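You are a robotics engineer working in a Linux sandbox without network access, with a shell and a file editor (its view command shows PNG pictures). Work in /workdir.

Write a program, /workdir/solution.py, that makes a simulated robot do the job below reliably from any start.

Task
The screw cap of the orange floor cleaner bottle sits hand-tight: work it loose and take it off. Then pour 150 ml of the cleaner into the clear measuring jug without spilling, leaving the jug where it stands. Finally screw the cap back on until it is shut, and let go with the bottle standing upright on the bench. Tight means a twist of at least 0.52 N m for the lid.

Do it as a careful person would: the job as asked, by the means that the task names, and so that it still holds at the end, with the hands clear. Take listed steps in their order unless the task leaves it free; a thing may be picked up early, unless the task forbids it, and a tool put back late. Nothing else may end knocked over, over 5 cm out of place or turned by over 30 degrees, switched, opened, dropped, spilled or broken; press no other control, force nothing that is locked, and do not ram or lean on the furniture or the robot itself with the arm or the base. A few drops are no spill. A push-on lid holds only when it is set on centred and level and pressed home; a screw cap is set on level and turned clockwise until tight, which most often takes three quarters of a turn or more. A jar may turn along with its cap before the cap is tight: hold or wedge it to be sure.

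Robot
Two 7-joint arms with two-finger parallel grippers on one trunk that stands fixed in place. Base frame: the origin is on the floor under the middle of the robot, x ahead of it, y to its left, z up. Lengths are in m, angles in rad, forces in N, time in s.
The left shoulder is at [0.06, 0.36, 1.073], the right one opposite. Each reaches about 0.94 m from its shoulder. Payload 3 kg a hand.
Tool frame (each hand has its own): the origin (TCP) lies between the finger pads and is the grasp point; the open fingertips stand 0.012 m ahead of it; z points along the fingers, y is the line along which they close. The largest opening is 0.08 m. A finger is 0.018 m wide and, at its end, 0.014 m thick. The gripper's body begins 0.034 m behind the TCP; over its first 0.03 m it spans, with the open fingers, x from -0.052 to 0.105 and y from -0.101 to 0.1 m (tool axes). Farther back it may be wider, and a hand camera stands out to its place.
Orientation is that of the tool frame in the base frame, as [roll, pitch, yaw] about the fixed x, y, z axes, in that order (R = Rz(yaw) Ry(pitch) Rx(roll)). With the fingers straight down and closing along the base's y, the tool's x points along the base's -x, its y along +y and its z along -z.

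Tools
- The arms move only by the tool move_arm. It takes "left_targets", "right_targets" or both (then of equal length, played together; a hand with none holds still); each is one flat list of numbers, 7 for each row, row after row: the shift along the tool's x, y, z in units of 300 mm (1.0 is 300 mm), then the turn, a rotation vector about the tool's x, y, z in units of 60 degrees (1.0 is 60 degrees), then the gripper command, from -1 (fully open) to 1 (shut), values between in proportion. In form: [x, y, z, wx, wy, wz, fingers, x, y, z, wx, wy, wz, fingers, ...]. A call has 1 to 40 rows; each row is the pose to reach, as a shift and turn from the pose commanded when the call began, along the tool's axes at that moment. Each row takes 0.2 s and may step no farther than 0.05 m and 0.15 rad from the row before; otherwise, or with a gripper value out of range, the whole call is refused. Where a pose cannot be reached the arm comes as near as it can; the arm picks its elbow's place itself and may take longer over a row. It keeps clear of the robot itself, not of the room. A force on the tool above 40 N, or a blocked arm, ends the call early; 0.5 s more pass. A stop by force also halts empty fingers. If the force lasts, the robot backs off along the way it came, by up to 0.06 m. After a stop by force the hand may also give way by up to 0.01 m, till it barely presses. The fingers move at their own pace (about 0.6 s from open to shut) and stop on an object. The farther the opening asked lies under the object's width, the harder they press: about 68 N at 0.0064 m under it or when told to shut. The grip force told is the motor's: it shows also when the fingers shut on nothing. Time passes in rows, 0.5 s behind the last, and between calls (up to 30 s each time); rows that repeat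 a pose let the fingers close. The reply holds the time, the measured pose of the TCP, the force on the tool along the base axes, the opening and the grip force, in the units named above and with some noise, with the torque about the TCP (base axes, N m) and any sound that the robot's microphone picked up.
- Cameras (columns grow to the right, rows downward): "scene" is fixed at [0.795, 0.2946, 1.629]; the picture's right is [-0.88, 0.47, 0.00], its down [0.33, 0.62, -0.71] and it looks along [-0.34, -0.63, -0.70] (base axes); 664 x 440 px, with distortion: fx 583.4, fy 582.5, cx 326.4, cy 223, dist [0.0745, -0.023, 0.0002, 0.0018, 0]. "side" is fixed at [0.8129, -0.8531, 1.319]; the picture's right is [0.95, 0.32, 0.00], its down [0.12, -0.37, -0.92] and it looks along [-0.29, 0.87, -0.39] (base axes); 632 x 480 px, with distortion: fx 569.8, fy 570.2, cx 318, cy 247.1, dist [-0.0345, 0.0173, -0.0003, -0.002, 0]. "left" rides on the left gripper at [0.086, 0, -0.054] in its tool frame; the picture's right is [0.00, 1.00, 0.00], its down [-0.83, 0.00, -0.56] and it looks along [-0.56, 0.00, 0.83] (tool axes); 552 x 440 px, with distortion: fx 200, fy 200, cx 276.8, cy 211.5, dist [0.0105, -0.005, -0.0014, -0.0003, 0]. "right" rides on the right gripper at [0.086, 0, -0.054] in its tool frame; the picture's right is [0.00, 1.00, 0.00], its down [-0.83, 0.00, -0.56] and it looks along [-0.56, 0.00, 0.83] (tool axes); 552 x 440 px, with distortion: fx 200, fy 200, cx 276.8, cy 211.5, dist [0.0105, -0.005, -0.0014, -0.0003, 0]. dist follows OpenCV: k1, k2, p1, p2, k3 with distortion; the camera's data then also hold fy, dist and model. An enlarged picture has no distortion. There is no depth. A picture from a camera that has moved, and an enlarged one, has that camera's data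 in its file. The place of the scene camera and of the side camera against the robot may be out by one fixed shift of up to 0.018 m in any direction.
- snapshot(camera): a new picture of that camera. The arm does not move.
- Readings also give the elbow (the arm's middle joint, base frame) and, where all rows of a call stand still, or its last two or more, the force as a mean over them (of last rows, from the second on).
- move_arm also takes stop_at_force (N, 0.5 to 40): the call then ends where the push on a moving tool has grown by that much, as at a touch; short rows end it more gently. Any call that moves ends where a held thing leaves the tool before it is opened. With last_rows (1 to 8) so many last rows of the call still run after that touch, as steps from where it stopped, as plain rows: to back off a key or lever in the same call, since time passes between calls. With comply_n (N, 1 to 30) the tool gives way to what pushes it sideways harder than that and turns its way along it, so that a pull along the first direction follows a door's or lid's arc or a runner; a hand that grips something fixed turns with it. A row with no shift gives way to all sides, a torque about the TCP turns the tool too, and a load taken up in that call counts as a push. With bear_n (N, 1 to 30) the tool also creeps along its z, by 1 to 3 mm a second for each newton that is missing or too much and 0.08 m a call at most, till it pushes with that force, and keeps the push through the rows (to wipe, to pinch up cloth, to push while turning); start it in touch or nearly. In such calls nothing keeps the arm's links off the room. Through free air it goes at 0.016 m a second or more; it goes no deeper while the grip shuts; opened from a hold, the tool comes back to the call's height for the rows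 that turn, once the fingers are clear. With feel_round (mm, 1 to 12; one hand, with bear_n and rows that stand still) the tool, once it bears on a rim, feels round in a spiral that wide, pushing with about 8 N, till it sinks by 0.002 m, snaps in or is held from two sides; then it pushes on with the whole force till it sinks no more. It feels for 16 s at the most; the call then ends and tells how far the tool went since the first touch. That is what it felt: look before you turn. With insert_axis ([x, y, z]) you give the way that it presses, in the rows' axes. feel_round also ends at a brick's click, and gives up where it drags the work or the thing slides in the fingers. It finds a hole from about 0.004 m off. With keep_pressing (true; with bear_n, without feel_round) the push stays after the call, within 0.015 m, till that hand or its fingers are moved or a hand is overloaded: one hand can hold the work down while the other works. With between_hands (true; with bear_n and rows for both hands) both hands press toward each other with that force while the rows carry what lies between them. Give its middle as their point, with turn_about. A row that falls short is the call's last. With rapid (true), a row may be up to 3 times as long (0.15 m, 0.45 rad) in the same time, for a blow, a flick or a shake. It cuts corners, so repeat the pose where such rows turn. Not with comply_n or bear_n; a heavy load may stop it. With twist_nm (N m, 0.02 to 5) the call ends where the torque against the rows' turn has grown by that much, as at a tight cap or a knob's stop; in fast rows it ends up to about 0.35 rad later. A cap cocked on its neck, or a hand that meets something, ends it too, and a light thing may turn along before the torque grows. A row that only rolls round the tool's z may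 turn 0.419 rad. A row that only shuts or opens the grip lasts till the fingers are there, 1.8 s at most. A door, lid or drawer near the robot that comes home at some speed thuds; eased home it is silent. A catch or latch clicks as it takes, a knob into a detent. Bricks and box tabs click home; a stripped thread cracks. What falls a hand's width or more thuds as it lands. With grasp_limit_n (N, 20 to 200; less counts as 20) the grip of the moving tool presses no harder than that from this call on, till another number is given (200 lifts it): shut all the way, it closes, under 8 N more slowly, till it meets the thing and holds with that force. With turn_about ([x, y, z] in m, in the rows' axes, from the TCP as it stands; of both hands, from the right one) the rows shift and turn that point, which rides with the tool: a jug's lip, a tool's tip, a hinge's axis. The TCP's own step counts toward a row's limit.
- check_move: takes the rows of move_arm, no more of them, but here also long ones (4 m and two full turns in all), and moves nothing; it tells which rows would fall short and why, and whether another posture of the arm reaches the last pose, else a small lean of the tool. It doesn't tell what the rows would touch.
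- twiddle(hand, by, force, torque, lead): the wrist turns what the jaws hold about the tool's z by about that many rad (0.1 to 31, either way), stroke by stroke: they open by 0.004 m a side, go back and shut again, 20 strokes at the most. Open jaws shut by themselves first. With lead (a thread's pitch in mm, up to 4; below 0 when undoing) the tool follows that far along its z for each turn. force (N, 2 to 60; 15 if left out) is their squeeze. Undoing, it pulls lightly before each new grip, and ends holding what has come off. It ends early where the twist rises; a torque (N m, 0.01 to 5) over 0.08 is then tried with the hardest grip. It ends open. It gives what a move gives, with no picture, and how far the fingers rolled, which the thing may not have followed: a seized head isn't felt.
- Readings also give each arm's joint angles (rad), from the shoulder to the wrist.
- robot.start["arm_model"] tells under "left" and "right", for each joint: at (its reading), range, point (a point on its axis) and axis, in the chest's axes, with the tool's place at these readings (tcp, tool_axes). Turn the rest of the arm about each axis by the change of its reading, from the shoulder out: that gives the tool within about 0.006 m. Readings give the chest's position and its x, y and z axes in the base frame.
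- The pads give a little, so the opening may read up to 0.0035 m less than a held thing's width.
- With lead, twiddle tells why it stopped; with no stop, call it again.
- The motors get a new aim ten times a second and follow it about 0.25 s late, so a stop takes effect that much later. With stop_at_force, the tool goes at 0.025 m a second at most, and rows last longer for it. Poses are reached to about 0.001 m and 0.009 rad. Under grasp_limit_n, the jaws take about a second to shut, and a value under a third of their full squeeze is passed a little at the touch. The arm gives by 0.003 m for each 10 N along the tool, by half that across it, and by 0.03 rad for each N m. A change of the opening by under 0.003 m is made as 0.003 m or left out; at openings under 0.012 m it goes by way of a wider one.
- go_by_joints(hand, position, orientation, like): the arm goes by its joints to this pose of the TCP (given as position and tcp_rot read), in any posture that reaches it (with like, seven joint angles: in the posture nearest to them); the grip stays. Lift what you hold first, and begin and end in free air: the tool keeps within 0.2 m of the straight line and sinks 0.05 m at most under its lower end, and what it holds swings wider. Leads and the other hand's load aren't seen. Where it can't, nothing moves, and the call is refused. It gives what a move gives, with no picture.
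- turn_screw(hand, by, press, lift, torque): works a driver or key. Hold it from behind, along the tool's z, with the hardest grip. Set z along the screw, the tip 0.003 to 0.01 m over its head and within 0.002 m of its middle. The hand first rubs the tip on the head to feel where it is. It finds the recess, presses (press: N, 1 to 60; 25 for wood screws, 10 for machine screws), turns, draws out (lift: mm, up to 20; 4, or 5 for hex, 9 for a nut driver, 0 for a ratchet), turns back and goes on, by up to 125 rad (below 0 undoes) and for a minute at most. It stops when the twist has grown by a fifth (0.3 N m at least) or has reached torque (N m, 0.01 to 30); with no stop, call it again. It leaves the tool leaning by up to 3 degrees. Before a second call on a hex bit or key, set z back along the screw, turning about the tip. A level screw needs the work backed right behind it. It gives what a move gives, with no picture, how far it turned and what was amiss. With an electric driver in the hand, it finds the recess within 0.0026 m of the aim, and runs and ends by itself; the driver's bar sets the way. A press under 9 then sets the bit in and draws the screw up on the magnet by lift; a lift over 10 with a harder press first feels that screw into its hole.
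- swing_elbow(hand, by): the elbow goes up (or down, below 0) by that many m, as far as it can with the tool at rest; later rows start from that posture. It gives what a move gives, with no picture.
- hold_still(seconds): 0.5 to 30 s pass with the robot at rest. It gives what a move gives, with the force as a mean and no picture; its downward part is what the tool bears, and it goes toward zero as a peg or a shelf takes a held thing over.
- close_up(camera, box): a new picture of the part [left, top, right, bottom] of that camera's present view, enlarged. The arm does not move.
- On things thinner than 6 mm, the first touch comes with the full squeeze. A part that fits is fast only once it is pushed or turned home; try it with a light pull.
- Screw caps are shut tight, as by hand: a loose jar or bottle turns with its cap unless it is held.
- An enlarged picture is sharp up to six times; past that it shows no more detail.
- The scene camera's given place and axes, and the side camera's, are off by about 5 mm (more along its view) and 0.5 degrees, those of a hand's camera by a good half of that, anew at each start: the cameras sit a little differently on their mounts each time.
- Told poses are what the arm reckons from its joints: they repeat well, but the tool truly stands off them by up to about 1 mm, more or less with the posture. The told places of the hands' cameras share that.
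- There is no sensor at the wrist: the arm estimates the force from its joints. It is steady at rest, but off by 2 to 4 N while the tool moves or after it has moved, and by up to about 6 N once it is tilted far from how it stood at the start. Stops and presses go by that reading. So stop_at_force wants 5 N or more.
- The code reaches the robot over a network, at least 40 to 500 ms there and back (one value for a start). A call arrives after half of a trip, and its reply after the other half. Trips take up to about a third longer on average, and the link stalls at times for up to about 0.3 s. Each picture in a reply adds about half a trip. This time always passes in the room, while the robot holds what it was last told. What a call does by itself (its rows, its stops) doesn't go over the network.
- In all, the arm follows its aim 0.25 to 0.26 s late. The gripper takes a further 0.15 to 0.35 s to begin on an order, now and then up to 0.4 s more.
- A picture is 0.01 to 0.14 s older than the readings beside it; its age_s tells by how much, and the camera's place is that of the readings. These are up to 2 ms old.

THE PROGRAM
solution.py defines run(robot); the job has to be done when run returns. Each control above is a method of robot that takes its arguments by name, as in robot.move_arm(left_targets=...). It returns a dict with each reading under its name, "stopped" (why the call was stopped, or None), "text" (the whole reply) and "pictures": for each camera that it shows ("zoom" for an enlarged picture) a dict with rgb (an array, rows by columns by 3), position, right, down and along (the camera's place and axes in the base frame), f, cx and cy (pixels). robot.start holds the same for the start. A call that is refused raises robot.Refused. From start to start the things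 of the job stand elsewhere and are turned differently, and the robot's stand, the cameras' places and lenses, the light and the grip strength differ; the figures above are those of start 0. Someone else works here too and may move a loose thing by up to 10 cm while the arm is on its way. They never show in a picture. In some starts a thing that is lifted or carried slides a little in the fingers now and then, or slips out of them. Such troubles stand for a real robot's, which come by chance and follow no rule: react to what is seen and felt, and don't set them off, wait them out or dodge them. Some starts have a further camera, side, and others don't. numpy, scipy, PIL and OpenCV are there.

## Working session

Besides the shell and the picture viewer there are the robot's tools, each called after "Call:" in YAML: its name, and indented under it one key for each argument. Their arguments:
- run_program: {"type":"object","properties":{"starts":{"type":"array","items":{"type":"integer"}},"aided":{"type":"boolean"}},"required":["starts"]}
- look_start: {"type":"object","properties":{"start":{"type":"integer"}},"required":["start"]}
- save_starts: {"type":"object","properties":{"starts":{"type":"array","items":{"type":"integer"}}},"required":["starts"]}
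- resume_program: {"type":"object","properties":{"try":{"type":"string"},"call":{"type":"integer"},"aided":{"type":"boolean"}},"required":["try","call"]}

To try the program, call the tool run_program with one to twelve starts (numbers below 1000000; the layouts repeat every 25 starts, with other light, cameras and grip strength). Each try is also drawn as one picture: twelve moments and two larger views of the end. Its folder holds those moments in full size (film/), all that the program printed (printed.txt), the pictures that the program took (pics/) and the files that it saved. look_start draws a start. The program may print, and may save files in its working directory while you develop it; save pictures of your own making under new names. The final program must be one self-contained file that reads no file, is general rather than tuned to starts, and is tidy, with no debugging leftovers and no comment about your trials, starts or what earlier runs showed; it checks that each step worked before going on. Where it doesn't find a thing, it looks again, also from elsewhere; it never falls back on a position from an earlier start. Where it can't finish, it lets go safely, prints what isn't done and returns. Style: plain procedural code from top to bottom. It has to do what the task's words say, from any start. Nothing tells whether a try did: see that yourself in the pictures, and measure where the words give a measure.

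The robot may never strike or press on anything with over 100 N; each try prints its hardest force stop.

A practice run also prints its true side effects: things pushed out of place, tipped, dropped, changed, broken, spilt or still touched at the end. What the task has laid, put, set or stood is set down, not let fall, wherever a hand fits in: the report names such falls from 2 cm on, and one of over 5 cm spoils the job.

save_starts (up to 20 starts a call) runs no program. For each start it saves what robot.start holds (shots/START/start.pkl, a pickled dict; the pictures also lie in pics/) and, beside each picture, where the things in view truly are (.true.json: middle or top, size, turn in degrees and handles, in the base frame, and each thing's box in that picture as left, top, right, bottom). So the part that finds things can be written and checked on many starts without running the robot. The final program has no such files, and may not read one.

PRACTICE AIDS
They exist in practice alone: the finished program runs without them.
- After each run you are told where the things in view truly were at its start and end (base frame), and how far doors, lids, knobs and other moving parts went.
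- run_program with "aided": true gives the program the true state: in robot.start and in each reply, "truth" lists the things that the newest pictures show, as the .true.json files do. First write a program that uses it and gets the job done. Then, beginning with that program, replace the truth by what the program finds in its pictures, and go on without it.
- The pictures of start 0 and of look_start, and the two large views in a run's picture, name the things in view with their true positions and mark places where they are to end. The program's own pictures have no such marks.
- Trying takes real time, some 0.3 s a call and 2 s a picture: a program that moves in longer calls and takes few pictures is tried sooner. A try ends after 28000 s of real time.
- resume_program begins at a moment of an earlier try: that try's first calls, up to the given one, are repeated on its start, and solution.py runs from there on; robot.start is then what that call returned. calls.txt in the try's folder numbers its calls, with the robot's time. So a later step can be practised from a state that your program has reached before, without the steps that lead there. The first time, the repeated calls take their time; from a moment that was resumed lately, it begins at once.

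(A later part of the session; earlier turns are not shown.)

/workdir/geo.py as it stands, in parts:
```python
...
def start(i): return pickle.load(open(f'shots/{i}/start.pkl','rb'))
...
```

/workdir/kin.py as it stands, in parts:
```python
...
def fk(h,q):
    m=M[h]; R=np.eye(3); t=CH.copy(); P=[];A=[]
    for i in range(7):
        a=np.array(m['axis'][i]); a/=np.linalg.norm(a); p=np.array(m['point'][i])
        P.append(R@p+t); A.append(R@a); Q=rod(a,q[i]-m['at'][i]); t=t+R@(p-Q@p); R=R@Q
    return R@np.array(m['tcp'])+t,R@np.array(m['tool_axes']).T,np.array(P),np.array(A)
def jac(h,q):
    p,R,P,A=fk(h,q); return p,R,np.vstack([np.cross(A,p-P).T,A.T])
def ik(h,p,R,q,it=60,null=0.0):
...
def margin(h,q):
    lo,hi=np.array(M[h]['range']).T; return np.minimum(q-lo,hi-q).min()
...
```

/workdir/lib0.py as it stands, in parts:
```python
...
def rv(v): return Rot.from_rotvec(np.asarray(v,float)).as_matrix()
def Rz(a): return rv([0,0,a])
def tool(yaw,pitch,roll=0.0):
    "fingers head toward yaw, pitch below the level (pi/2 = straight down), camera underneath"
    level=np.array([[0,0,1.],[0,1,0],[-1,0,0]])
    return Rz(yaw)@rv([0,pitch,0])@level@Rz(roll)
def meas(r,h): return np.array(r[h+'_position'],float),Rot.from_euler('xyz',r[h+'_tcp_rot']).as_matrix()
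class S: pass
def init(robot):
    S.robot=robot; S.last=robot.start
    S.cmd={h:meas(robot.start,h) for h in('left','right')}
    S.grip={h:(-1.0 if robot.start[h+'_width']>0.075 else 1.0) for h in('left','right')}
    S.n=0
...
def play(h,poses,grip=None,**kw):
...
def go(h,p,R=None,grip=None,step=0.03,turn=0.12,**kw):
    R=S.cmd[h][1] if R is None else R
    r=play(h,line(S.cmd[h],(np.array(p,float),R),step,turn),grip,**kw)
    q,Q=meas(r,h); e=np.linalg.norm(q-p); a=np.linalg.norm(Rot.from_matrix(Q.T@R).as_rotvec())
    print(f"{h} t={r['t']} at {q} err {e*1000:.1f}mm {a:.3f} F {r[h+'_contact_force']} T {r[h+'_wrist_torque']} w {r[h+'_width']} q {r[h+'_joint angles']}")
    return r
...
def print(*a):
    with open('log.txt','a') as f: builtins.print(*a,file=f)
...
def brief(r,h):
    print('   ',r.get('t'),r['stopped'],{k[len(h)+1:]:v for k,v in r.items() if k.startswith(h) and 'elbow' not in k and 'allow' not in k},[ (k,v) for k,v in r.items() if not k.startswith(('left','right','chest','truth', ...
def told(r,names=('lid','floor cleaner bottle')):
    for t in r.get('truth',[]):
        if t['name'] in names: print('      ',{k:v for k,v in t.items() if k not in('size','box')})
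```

View /workdir/v/a.png

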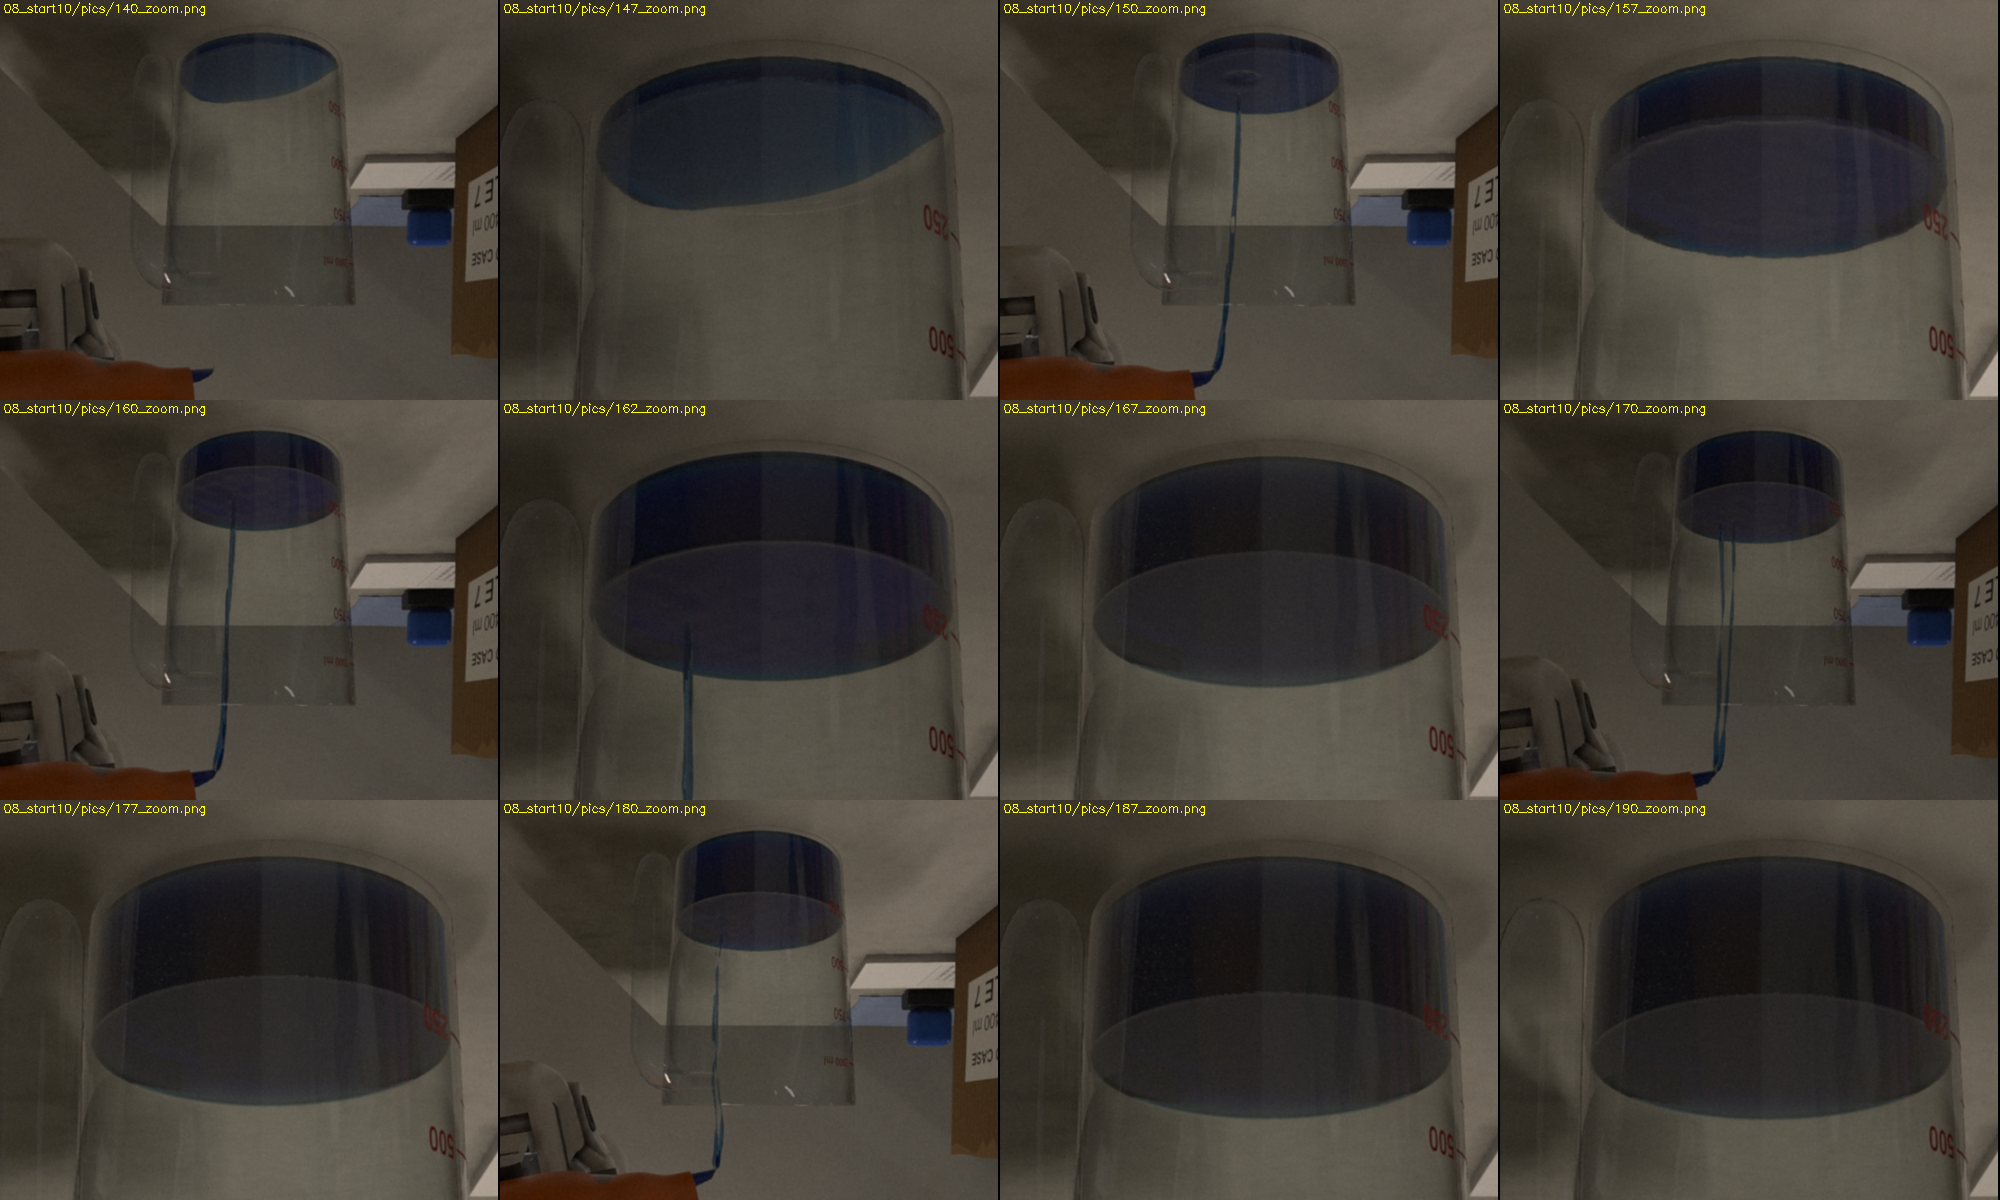

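```bash
cd /workdir; tail -1 runs/008_start10/calls.txt; cat > e6.py <<'E'
def run(robot):
    r=robot.hold_still(seconds=0.5); robot.start.update(r); init(robot); S.grip['left']=1.0
    j=np.array([0.763,-0.276,0.76]); b=np.array([0.697,0.105,0.76])
    yaw=np.radians(75); d=np.array([np.cos(yaw),np.sin(yaw),0]); R=tool(yaw,np.radians(8)); g=np.array([b[0],b[1],0.89])-0.023*d
    p,Q=S.cmd['right']
    go('left',[0.66,0.3,1.12],tool(-1.2,1.2))
    go('right',p+[0,0,0.03],rv(d*0.9)@R,turn=0.06)
    go('right',p+[0,0,0.13],R,turn=0.08)
    go('right',g+[0,0,0.18]); go('right',g+[0,0,0.012])
    r=go('right',g-[0,0,0.01],step=0.002,stop_at_force=6); 
    r=robot.snapshot(camera='left'); told(r)
    go('left',[0.697,0.105,1.06],tool(1.2,np.pi/2))
    r=robot.snapshot(camera='left'); told(r)
    go('left',[0.697+OFF,0.105,1.03])
    for k in range(10):
        r=go('left',S.cmd['left'][0]-[0,0,0.003],step=0.003); told(r,['lid'])
        if r['left_contact_force'][2]>8: break
    r=robot.snapshot(camera='left'); told(r)
    r=robot.twiddle(hand='left',by=12,force=30,lead=3,torque=0.8); brief(r,'left'); brief(r,'right')
    r=robot.snapshot(camera='left'); told(r)
    S.cmd['left']=meas(r if 'left_position' in r else robot.hold_still(seconds=0.5),'left')
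    play('left',[S.cmd['left']],1.0)
    for k in range(14):
        p,R0=S.cmd['left']
        r=play('left',[(p,R0@Rz(-0.015))]); print(r['left_tcp_rot'][2],r['left_wrist_torque'][2],r['right_wrist_torque'][2]); told(r,['lid'])
OFF=0.0025
E
cat lib0.py e6.py > solution.py
```

```text
162 211.1 s close_up
```

Call:
resume_program:
  try: "008_start10"
  call: 162
  aided: true

```text
start 10: the program ran to its end; ended at 286 s after 41 calls; force stops 0; side effects: floor cleaner is still touched; floor cleaner/cap is still touched; picture: runs/009_start10/film.png
truly, at the start (base frame, m): floor cleaner bottle middle [0.697, 0.105, 0.884], turned -105.0 degrees; measuring jug middle [0.763, -0.276, 0.832], turned 123.0 degrees; lid middle [0.697, 0.105, 0.999], turned -105.0 degrees; returned shampoo flip lid middle [0.915, 0.385, 0.945], turned to -0.0 degrees (shut 0.0, open 150.0)
truly, at the end (base frame, m): floor cleaner bottle middle [0.698, 0.105, 0.884], turned -104.0 degrees; measuring jug middle [0.763, -0.276, 0.832], turned 123.0 degrees; lid middle [0.698, 0.104, 1.0], turned 63.0 degrees; hand scanner middle [0.99, 0.14, 0.844], turned 90.0 degrees; returned shampoo flip lid middle [0.915, 0.385, 0.945], turned to -0.0 degrees (shut 0.0, open 150.0); returned shampoo bottle middle [0.915, 0.385, 0.85], turned -90.0 degrees; shampoo bottle middle [1.053, -0.03, 0.784], turned -90.0 degrees; shampoo bottle middle [1.061, -0.111, 0.784], turned -87.0 degrees
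truly, parts that move: returned shampoo flip lid turns from 0 (shut) to 150 (open) degrees: -0 at the start, -0 to -0 on the way, -0 at the end; blue shampoo flip lid turns from 0 (shut) to 150 (open) degrees: -0 at the start, -0 to -0 on the way, -0 at the end; pink shampoo flip lid turns from 0 (shut) to 150 (open) degrees: 0 at the start, 0 to 0 on the way, 0 at the end; blue shampoo flip lid turns from 0 (shut) to 150 (open) degrees: 0 at the start, 0 to 0 on the way, 0 at the end; blue shampoo flip lid turns from 0 (shut) to 150 (open) degrees: -0 at the start, -0 to -0 on the way, -0 at the end
```

```bash
cd /workdir; d=$(ls -d runs/* | tail -1); echo $d; cat $d/log.txt | sed "s/'name': //;s/'//g;s/ q \[.*//" | cut -c1-400
```

```text
runs/009_start10
left t=215.7 at [0.6604 0.3008 1.1191] err 1.3mm 0.006 F [1.1, 1.2, -1.3] T [-0.13, 0.0, -0.09] w 0.0381
right t=218.1 at [ 0.6222 -0.2617  0.9677] err 0.4mm 0.008 F [-3.2, -2.3, -6.2] T [0.55, -0.13, -0.58] w 0.0581
right t=221.1 at [ 0.6221 -0.2621  1.0675] err 0.4mm 0.007 F [-1.4, -0.7, -6.1] T [0.54, -0.17, -0.4] w 0.0581
right t=224.0 at [0.6927 0.0828 1.0689] err 2.0mm 0.007 F [-1.4, -0.3, -4.7] T [0.37, -0.15, -0.33] w 0.0581
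right t=225.8 at [0.6919 0.0827 0.9013] err 1.1mm 0.006 F [-0.3, -1.1, -4.8] T [0.45, 0.02, -0.13] w 0.0581
STOP stopped in row 9 (right hand): the force on the tool changed by as much as was asked; the commanded pose now lies on the rows line, as far along as the tool got
right t=228.1 at [0.6921 0.0825 0.8903] err 10.4mm 0.006 F [-1.2, -0.3, -4.2] T [0.5, -0.06, -0.18] w 0.0581
       {floor cleaner bottle, centre: [0.698, 0.105, 0.884], yaw: -105.0, tilt: 1, foot_top_z: [0.76, 1.009]}
       {lid, centre: [0.661, 0.3, 1.117], yaw: -172.0, tilt: 22, foot_top_z: [1.097, 1.137]}
left t=233.6 at [0.6962 0.1051 1.0596] err 0.9mm 0.014 F [-1.4, 1.5, -0.4] T [-0.31, -0.18, -0.02] w 0.0381
       {floor cleaner bottle, centre: [0.698, 0.105, 0.884], yaw: -105.0, tilt: 1, foot_top_z: [0.76, 1.009]}
       {lid, centre: [0.696, 0.105, 1.058], yaw: -35.0, tilt: 0, foot_top_z: [1.046, 1.07]}
left t=234.6 at [0.6983 0.105  1.0295] err 1.3mm 0.012 F [-0.4, 0.7, 0.3] T [-0.2, -0.1, -0.04] w 0.0381
left t=235.4 at [0.6985 0.1052 1.0261] err 1.4mm 0.012 F [-0.1, 0.8, 0.1] T [-0.15, -0.06, -0.04] w 0.0381
       {lid, centre: [0.698, 0.105, 1.024], yaw: -35.0, tilt: 0, foot_top_z: [1.012, 1.036]}
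left t=236.2 at [0.6982 0.1051 1.0238] err 1.3mm 0.012 F [0.2, 0.5, 0.5] T [-0.14, 0.06, 0.0] w 0.0381
       {lid, centre: [0.698, 0.105, 1.022], yaw: -35.0, tilt: 0, foot_top_z: [1.01, 1.034]}
left t=236.9 at [0.6983 0.1052 1.0206] err 1.3mm 0.012 F [-0.6, 0.8, 0.6] T [-0.24, -0.15, -0.01] w 0.0381
       {lid, centre: [0.698, 0.105, 1.019], yaw: -35.0, tilt: 0, foot_top_z: [1.007, 1.031]}
left t=237.7 at [0.6985 0.1052 1.0183] err 1.1mm 0.012 F [-0.2, 0.6, 1.2] T [-0.21, -0.09, -0.01] w 0.0381
       {lid, centre: [0.698, 0.105, 1.016], yaw: -35.0, tilt: 0, foot_top_z: [1.004, 1.028]}
left t=238.5 at [0.6984 0.105  1.0148] err 1.1mm 0.012 F [-0.7, 1.4, 0.8] T [-0.29, -0.07, 0.07] w 0.0381
       {lid, centre: [0.699, 0.105, 1.013], yaw: -35.0, tilt: 0, foot_top_z: [1.001, 1.025]}
left t=239.3 at [0.6984 0.1052 1.0116] err 1.2mm 0.012 F [-1.4, 1.0, -0.2] T [-0.11, -0.18, 0.06] w 0.0381
       {lid, centre: [0.699, 0.105, 1.01], yaw: -35.0, tilt: 0, foot_top_z: [0.998, 1.022]}
left t=240.0 at [0.6988 0.1051 1.0082] err 1.1mm 0.012 F [-2.0, 0.6, -0.5] T [-0.11, -0.23, 0.0] w 0.0381
       {lid, centre: [0.699, 0.105, 1.006], yaw: -35.0, tilt: 0, foot_top_z: [0.994, 1.019]}
left t=240.8 at [0.6987 0.1051 1.006 ] err 0.8mm 0.012 F [-1.4, 0.7, 0.2] T [-0.04, -0.21, -0.04] w 0.0381
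       {lid, centre: [0.699, 0.105, 1.004], yaw: -35.0, tilt: 0, foot_top_z: [0.992, 1.016]}
left t=241.6 at [0.6981 0.105  1.0042] err 1.8mm 0.012 F [-0.5, 0.9, 4.0] T [-0.08, -0.15, -0.01] w 0.0381
       {lid, centre: [0.698, 0.105, 1.002], yaw: -35.0, tilt: 0, foot_top_z: [0.99, 1.015]}
left t=242.3 at [0.6984 0.1048 1.0042] err 4.3mm 0.012 F [-1.5, 1.3, 7.1] T [-0.07, -0.18, 0.0] w 0.0381
       {lid, centre: [0.698, 0.104, 1.002], yaw: -35.0, tilt: 0, foot_top_z: [0.99, 1.014]}
       {floor cleaner bottle, centre: [0.698, 0.105, 0.884], yaw: -105.0, tilt: 0, foot_top_z: [0.76, 1.008]}
       {lid, centre: [0.698, 0.104, 1.002], yaw: -35.0, tilt: 0, foot_top_z: [0.99, 1.015]}
    272.1 the twist at the wrist rose to the torque asked for {position: [0.6987, 0.1047, 1.0011], tcp_rot: [-3.133, 0.005, 1.667], contact_force: [0.0, 1.5, 0.7], mean force: [-0.15, 1.4, 0.61], wrist_torque: [-0.21, -0.03, 0.07], width: 0.0588, grasp_force: 0.1, joint angles: [0.007, 0.538, 0.459, 1.552, -0.246, 1.117, -0.955]} [(fingers rolled, 4.433), (strokes, 4)]
    272.1 the twist at the wrist rose to the torque asked for {position: [0.692, 0.0818, 0.8902], tcp_rot: [3.105, 1.428, -1.871], contact_force: [-3.3, -1.8, -6.0], mean force: [-2.76, -1.6, -5.85], wrist_torque: [0.47, -0.14, -0.28], width: 0.0581, grasp_force: 60.1, joint angles: [0.031, 0.909, 0.559, 1.602, 1.817, 0.733, -2.639]} [(fingers rolled, 4.433), (strokes, 4)]
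       {floor cleaner bottle, centre: [0.698, 0.105, 0.884], yaw: -106.0, tilt: 0, foot_top_z: [0.76, 1.009]}
       {lid, centre: [0.698, 0.104, 1.0], yaw: 53.0, tilt: 0, foot_top_z: [0.988, 1.012]}
1.672 -0.1 -0.16
       {lid, centre: [0.699, 0.104, 1.0], yaw: 53.0, tilt: 0, foot_top_z: [0.988, 1.012]}
1.681 -0.36 0.05
       {lid, centre: [0.698, 0.104, 1.0], yaw: 54.0, tilt: 0, foot_top_z: [0.988, 1.012]}
1.689 -0.6 0.31
       {lid, centre: [0.698, 0.104, 1.0], yaw: 54.0, tilt: 0, foot_top_z: [0.988, 1.012]}
1.698 -0.86 0.5
       {lid, centre: [0.699, 0.104, 1.0], yaw: 55.0, tilt: 1, foot_top_z: [0.988, 1.012]}
1.709 -0.95 0.9
       {lid, centre: [0.699, 0.104, 1.0], yaw: 55.0, tilt: 1, foot_top_z: [0.988, 1.012]}
1.724 -0.84 0.86
       {lid, centre: [0.698, 0.103, 1.0], yaw: 56.0, tilt: 1, foot_top_z: [0.988, 1.012]}
1.738 -0.84 0.89
       {lid, centre: [0.699, 0.104, 1.0], yaw: 57.0, tilt: 1, foot_top_z: [0.988, 1.012]}
1.754 -0.83 0.96
       {lid, centre: [0.698, 0.104, 1.0], yaw: 58.0, tilt: 1, foot_top_z: [0.988, 1.012]}
1.768 -0.83 1.01
       {lid, centre: [0.699, 0.104, 1.0], yaw: 59.0, tilt: 1, foot_top_z: [0.988, 1.012]}
1.784 -0.85 1.03
       {lid, centre: [0.698, 0.104, 1.0], yaw: 59.0, tilt: 1, foot_top_z: [0.988, 1.012]}
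1.799 -0.78 0.94
       {lid, centre: [0.699, 0.104, 1.0], yaw: 60.0, tilt: 1, foot_top_z: [0.988, 1.012]}
1.813 -0.85 0.85
       {lid, centre: [0.698, 0.104, 1.0], yaw: 61.0, tilt: 1, foot_top_z: [0.988, 1.012]}
1.831 -0.87 0.75
       {lid, centre: [0.699, 0.104, 1.0], yaw: 62.0, tilt: 1, foot_top_z: [0.988, 1.012]}
1.848 -0.79 0.73
       {lid, centre: [0.698, 0.104, 1.0], yaw: 63.0, tilt: 1, foot_top_z: [0.988, 1.012]}
```

```bash
cd /workdir; cat > k2.py <<'E'
from kin import *
np.set_printoptions(precision=2,suppress=True,linewidth=200)
def show(tag,h,p,R,q0):
    q,e=ik(h,np.array(p),R,q0,it=120,null=0.3); _,_,P,A=fk(h,q)
    print(tag,q,'e %.3f m %.2f'%(e,margin(h,q)),'sv %.3f'%np.linalg.svd(jac(h,q)[2])[1][-1],'elb',P[3],'wr',P[4]); return q
q0=np.array([1.09,0.88,-0.4,1.65,-2.1,0.94,-0.35])
r=np.radians
for xs in(0.63,0.73):
  for ys in(0.0,0.1,0.2,0.25):
    for yaw in(-20,0,15):
      R=tool(r(yaw),r(5),np.pi); show((xs,ys,yaw),'right',np.array([xs,ys,0.86])-0.023*R[:,2],R,q0)
print()
for j in[(0.693,-0.5),(0.635,-0.225),(0.835,-0.227),(0.777,-0.367),(0.739,0.068),(0.8,-0.09)]:
  az=np.arctan2(j[1]+0.36,j[0]-0.06)
  for off in(-55,-35):
    yaw=az+r(off); d=np.array([np.cos(yaw),np.sin(yaw),0]); s=np.array([-d[1],d[0],0]); R0=tool(yaw,r(5),np.pi)
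    lip=R0.T@(np.array([0,0,0.148])+0.023*d+0.017*s); q=q0
    for tilt,h in((0,0.33),(60,0.2),(100,0.175)):
      R=rv(-d*r(tilt))@R0; q=show((j,off,tilt),'right',np.array([*j,0.76+h])-0.02*s-R@lip,R,q)
E
python3 k2.py
```

```text
(0.63, 0.0, -20) [ 1.31  0.81 -0.52  1.9  -1.62  1.04 -0.44] e 0.000 m 0.92 sv 0.191 elb [ 0.17 -0.1   1.24] wr [0.41 0.04 0.96]
(0.63, 0.0, 0) [ 1.53  0.87 -0.81  2.04 -2.06  0.78 -0.04] e 0.000 m 0.80 sv 0.191 elb [ 0.13 -0.08  1.23] wr [ 0.41 -0.    0.97]
(0.63, 0.0, 15) [ 1.59  0.92 -0.9   2.11 -2.49  0.8   0.34] e 0.000 m 0.37 sv 0.195 elb [ 0.12 -0.08  1.22] wr [ 0.41 -0.03  0.96]
(0.63, 0.1, -20) [ 1.25  0.94 -0.38  1.6  -1.5   1.14 -0.63] e 0.000 m 0.79 sv 0.164 elb [ 0.18 -0.08  1.2 ] wr [0.4  0.13 0.95]
(0.63, 0.1, 0) [ 1.47  0.93 -0.69  1.8  -1.85  0.79 -0.29] e 0.000 m 0.80 sv 0.174 elb [ 0.14 -0.08  1.21] wr [0.41 0.07 0.96]
(0.63, 0.1, 15) [ 1.57  0.98 -0.84  1.86 -2.27  0.68  0.11] e 0.000 m 0.59 sv 0.176 elb [ 0.12 -0.07  1.2 ] wr [0.41 0.05 0.97]
(0.63, 0.2, -20) [ 1.19  1.16 -0.25  1.14 -1.42  1.26 -0.86] e 0.000 m 0.56 sv 0.106 elb [ 0.2  -0.07  1.12] wr [0.4  0.21 0.94]
(0.63, 0.2, 0) [ 1.36  1.04 -0.53  1.47 -1.67  0.85 -0.56] e 0.000 m 0.69 sv 0.145 elb [ 0.17 -0.07  1.17] wr [0.41 0.15 0.95]
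(0.63, 0.2, 15) [ 1.5   1.08 -0.76  1.56 -2.01  0.61 -0.18] e 0.000 m 0.65 sv 0.145 elb [ 0.14 -0.06  1.17] wr [0.42 0.13 0.97]
(0.63, 0.25, -20) [ 1.15  1.41 -0.2   0.69 -1.37  1.34 -1.06] e 0.000 m 0.32 sv 0.040 elb [ 0.21 -0.07  1.04] wr [0.39 0.25 0.92]
(0.63, 0.25, 0) [ 1.29  1.13 -0.43  1.26 -1.6   0.9  -0.71] e 0.000 m 0.60 sv 0.120 elb [ 0.18 -0.07  1.14] wr [0.41 0.19 0.95]
(0.63, 0.25, 15) [ 1.42  1.13 -0.69  1.38 -1.88  0.61 -0.36] e 0.000 m 0.60 sv 0.126 elb [ 0.16 -0.06  1.15] wr [0.42 0.16 0.96]
(0.73, 0.0, -20) [ 1.17  0.99 -0.58  1.61 -1.6   0.89 -0.54] e 0.000 m 0.74 sv 0.160 elb [ 0.22 -0.1   1.19] wr [0.51 0.03 0.96]
(0.73, 0.0, 0) [ 1.34  1.06 -0.85  1.72 -2.08  0.61 -0.03] e 0.000 m 0.67 sv 0.160 elb [ 0.19 -0.08  1.18] wr [ 0.51 -0.    0.97]
(0.73, 0.0, 15) [ 1.37  1.07 -0.89  1.79 -2.58  0.68  0.4 ] e 0.000 m 0.28 sv 0.170 elb [ 0.18 -0.08  1.18] wr [ 0.51 -0.02  0.96]
(0.73, 0.1, -20) [ 1.08  1.12 -0.39  1.27 -1.5   1.04 -0.77] e 0.000 m 0.61 sv 0.122 elb [ 0.24 -0.1   1.14] wr [0.5  0.12 0.94]
(0.73, 0.1, 0) [ 1.27  1.1  -0.72  1.48 -1.83  0.64 -0.36] e 0.000 m 0.63 sv 0.138 elb [ 0.2  -0.08  1.16] wr [0.51 0.07 0.96]
(0.73, 0.1, 15) [ 1.34  1.14 -0.85  1.52 -2.32  0.54  0.14] e 0.000 m 0.54 sv 0.138 elb [ 0.19 -0.07  1.15] wr [0.51 0.05 0.97]
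(0.73, 0.2, -20) [ 1.1   1.7  -1.02  0.38 -0.53  1.11 -1.27] e 0.008 m 0.03 sv 0.012 elb [ 0.26 -0.12  0.99] wr [0.48 0.2  0.91]
(0.73, 0.2, 0) [ 1.12  1.22 -0.49  1.1  -1.65  0.75 -0.71] e 0.000 m 0.51 sv 0.097 elb [ 0.24 -0.09  1.11] wr [0.51 0.14 0.95]
(0.73, 0.2, 15) [ 1.23  1.24 -0.74  1.18 -1.98  0.48 -0.28] e 0.000 m 0.49 sv 0.098 elb [ 0.22 -0.08  1.12] wr [0.52 0.12 0.96]
(0.73, 0.25, -20) [ 1.02  1.73 -1.47  0.11 -0.05  1.24 -1.35] e 0.079 m 0.00 sv 0.051 elb [ 0.29 -0.14  1.02] wr [0.46 0.21 0.96]
(0.73, 0.25, 0) [ 1.01  1.39 -0.34  0.73 -1.57  0.83 -0.95] e 0.000 m 0.33 sv 0.046 elb [ 0.26 -0.1   1.05] wr [0.51 0.18 0.93]
(0.73, 0.25, 15) [ 1.11  1.31 -0.6   0.93 -1.82  0.51 -0.56] e 0.000 m 0.41 sv 0.071 elb [ 0.25 -0.09  1.09] wr [0.53 0.15 0.95]

((0.693, -0.5), -55, 0) [ 0.91  0.66 -0.91  2.16 -1.52  0.92 -0.49] e 0.000 m 0.87 sv 0.181 elb [ 0.26 -0.22  1.29] wr [ 0.54 -0.32  1.04]
((0.693, -0.5), -55, 60) [ 1.03  0.72 -1.02  2.43 -1.56  0.91 -1.28] e 0.000 m 0.61 sv 0.172 elb [ 0.24 -0.19  1.28] wr [ 0.46 -0.35  1.  ]
((0.693, -0.5), -55, 100) [ 1.25  0.58 -1.26  2.5  -1.6   0.98 -2.1 ] e 0.000 m 0.53 sv 0.128 elb [ 0.2  -0.2   1.32] wr [ 0.44 -0.35  1.06]
((0.693, -0.5), -35, 0) [ 1.04  0.77 -1.14  2.25 -2.08  0.65 -0.02] e 0.000 m 0.79 sv 0.174 elb [ 0.25 -0.19  1.28] wr [ 0.51 -0.36  1.05]
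((0.693, -0.5), -35, 60) [ 1.    0.89 -1.14  2.42 -2.2   0.75 -0.76] e 0.000 m 0.62 sv 0.180 elb [ 0.27 -0.18  1.24] wr [ 0.46 -0.41  0.99]
((0.693, -0.5), -35, 100) [ 1.16  0.8  -1.36  2.48 -2.24  0.72 -1.55] e 0.000 m 0.56 sv 0.153 elb [ 0.23 -0.17  1.28] wr [ 0.44 -0.42  1.06]
((0.635, -0.225), -55, 0) [ 1.19  0.4  -0.64  2.35 -1.67  1.17 -0.43] e 0.000 m 0.69 sv 0.191 elb [ 0.18 -0.21  1.34] wr [ 0.42 -0.13  1.04]
((0.635, -0.225), -55, 60) [ 1.25  0.41 -0.72  2.6  -1.7   1.23 -1.24] e 0.000 m 0.44 sv 0.164 elb [ 0.17 -0.21  1.34] wr [ 0.36 -0.19  1.  ]
((0.635, -0.225), -55, 100) [ 1.18  0.09 -0.67  2.68 -1.78  1.44 -2.11] e 0.000 m 0.35 sv 0.151 elb [ 0.14 -0.29  1.38] wr [ 0.34 -0.2   1.06]
((0.635, -0.225), -35, 0) [ 1.41  0.41 -0.97  2.47 -2.16  0.96 -0.15] e 0.000 m 0.57 sv 0.139 elb [ 0.15 -0.2   1.34] wr [ 0.41 -0.19  1.05]
((0.635, -0.225), -35, 60) [ 1.56  0.83 -1.17  2.6  -2.21  0.83 -0.72] e 0.000 m 0.44 sv 0.152 elb [ 0.14 -0.11  1.26] wr [ 0.39 -0.25  0.99]
((0.635, -0.225), -35, 100) [ 1.8   0.83 -1.47  2.65 -2.26  0.73 -1.47] e 0.000 m 0.38 sv 0.136 elb [ 0.09 -0.11  1.28] wr [ 0.38 -0.25  1.06]
((0.835, -0.227), -55, 0) [ 0.91  0.87 -0.67  1.66 -1.44  0.91 -0.71] e 0.000 m 0.86 sv 0.161 elb [ 0.28 -0.17  1.23] wr [ 0.61 -0.13  1.03]
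((0.835, -0.227), -55, 60) [ 1.05  0.84 -0.81  1.99 -1.53  0.91 -1.49] e 0.000 m 0.89 sv 0.187 elb [ 0.25 -0.15  1.24] wr [ 0.55 -0.19  0.99]
((0.835, -0.227), -55, 100) [ 1.18  0.74 -0.96  2.06 -1.54  0.92 -2.26] e 0.000 m 0.98 sv 0.179 elb [ 0.22 -0.16  1.28] wr [ 0.54 -0.19  1.05]
((0.835, -0.227), -35, 0) [ 1.06  0.96 -0.98  1.75 -1.91  0.51 -0.24] e 0.000 m 0.77 sv 0.151 elb [ 0.26 -0.15  1.22] wr [ 0.61 -0.18  1.05]
((0.835, -0.227), -35, 60) [ 1.06  0.99 -1.    1.96 -2.1   0.63 -0.98] e 0.000 m 0.74 sv 0.179 elb [ 0.26 -0.14  1.21] wr [ 0.57 -0.25  1.  ]
((0.835, -0.227), -35, 100) [ 1.17  0.91 -1.15  2.02 -2.12  0.6  -1.72] e 0.000 m 0.74 sv 0.177 elb [ 0.24 -0.14  1.24] wr [ 0.57 -0.26  1.06]
((0.777, -0.367), -55, 0) [ 0.92  0.76 -0.8   1.93 -1.48  0.9  -0.58] e 0.000 m 0.96 sv 0.179 elb [ 0.26 -0.19  1.26] wr [ 0.58 -0.23  1.03]
((0.777, -0.367), -55, 60) [ 1.06  0.78 -0.92  2.22 -1.55  0.9  -1.38] e 0.000 m 0.82 sv 0.190 elb [ 0.24 -0.17  1.26] wr [ 0.51 -0.28  0.99]
((0.777, -0.367), -55, 100) [ 1.22  0.66 -1.1   2.29 -1.57  0.94 -2.17] e 0.000 m 0.75 sv 0.165 elb [ 0.21 -0.18  1.3 ] wr [ 0.5  -0.28  1.05]
((0.777, -0.367), -35, 0) [ 1.07  0.86 -1.06  2.01 -2.02  0.58 -0.1 ] e 0.000 m 0.85 sv 0.174 elb [ 0.25 -0.16  1.25] wr [ 0.57 -0.28  1.05]
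((0.777, -0.367), -35, 60) [ 1.04  0.93 -1.07  2.2  -2.17  0.7  -0.86] e 0.000 m 0.69 sv 0.194 elb [ 0.26 -0.16  1.23] wr [ 0.52 -0.34  1.  ]
((0.777, -0.367), -35, 100) [ 1.17  0.83 -1.24  2.26 -2.2   0.68 -1.63] e 0.000 m 0.66 sv 0.176 elb [ 0.23 -0.16  1.27] wr [ 0.51 -0.34  1.06]
((0.739, 0.068), -55, 0) [ 1.19  0.87 -0.55  1.58 -1.5   0.96 -0.74] e 0.000 m 0.86 sv 0.156 elb [ 0.21 -0.11  1.22] wr [0.5  0.07 1.03]
((0.739, 0.068), -55, 60) [ 1.31  0.8  -0.67  1.93 -1.59  0.99 -1.51] e 0.000 m 0.93 sv 0.187 elb [ 0.18 -0.11  1.25] wr [ 0.46 -0.01  0.99]
((0.739, 0.068), -55, 100) [ 1.4   0.66 -0.77  2.   -1.62  1.03 -2.28] e 0.000 m 1.04 sv 0.184 elb [ 0.16 -0.13  1.29] wr [ 0.45 -0.02  1.05]
((0.739, 0.068), -35, 0) [ 1.37  0.94 -0.9   1.69 -1.91  0.54 -0.3 ] e 0.000 m 0.79 sv 0.149 elb [ 0.18 -0.09  1.22] wr [0.51 0.02 1.04]
((0.739, 0.068), -35, 60) [ 1.39  0.98 -0.96  1.9  -2.09  0.64 -1.03] e 0.000 m 0.75 sv 0.176 elb [ 0.18 -0.09  1.21] wr [ 0.51 -0.06  1.  ]
((0.739, 0.068), -35, 100) [ 1.49  0.89 -1.1   1.96 -2.11  0.62 -1.77] e 0.000 m 0.75 sv 0.174 elb [ 0.15 -0.1   1.24] wr [ 0.5  -0.07  1.06]
((0.8, -0.09), -55, 0) [ 1.05  0.86 -0.63  1.65 -1.47  0.93 -0.71] e 0.000 m 0.87 sv 0.161 elb [ 0.24 -0.14  1.23] wr [ 0.56 -0.04  1.03]
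((0.8, -0.09), -55, 60) [ 1.19  0.82 -0.76  1.98 -1.55  0.94 -1.49] e 0.000 m 0.91 sv 0.188 elb [ 0.21 -0.13  1.25] wr [ 0.51 -0.11  0.99]
((0.8, -0.09), -55, 100) [ 1.31  0.7  -0.9   2.05 -1.58  0.97 -2.26] e 0.000 m 0.98 sv 0.180 elb [ 0.18 -0.14  1.28] wr [ 0.5  -0.11  1.05]
((0.8, -0.09), -35, 0) [ 1.22  0.94 -0.95  1.75 -1.92  0.53 -0.25] e 0.000 m 0.79 sv 0.152 elb [ 0.22 -0.12  1.22] wr [ 0.57 -0.09  1.05]
((0.8, -0.09), -35, 60) [ 1.23  0.98 -0.99  1.96 -2.11  0.64 -0.99] e 0.000 m 0.75 sv 0.179 elb [ 0.22 -0.11  1.21] wr [ 0.55 -0.16  1.  ]
((0.8, -0.09), -35, 100) [ 1.33  0.9  -1.14  2.01 -2.12  0.61 -1.73] e 0.000 m 0.74 sv 0.177 elb [ 0.2  -0.12  1.24] wr [ 0.54 -0.17  1.06]
```

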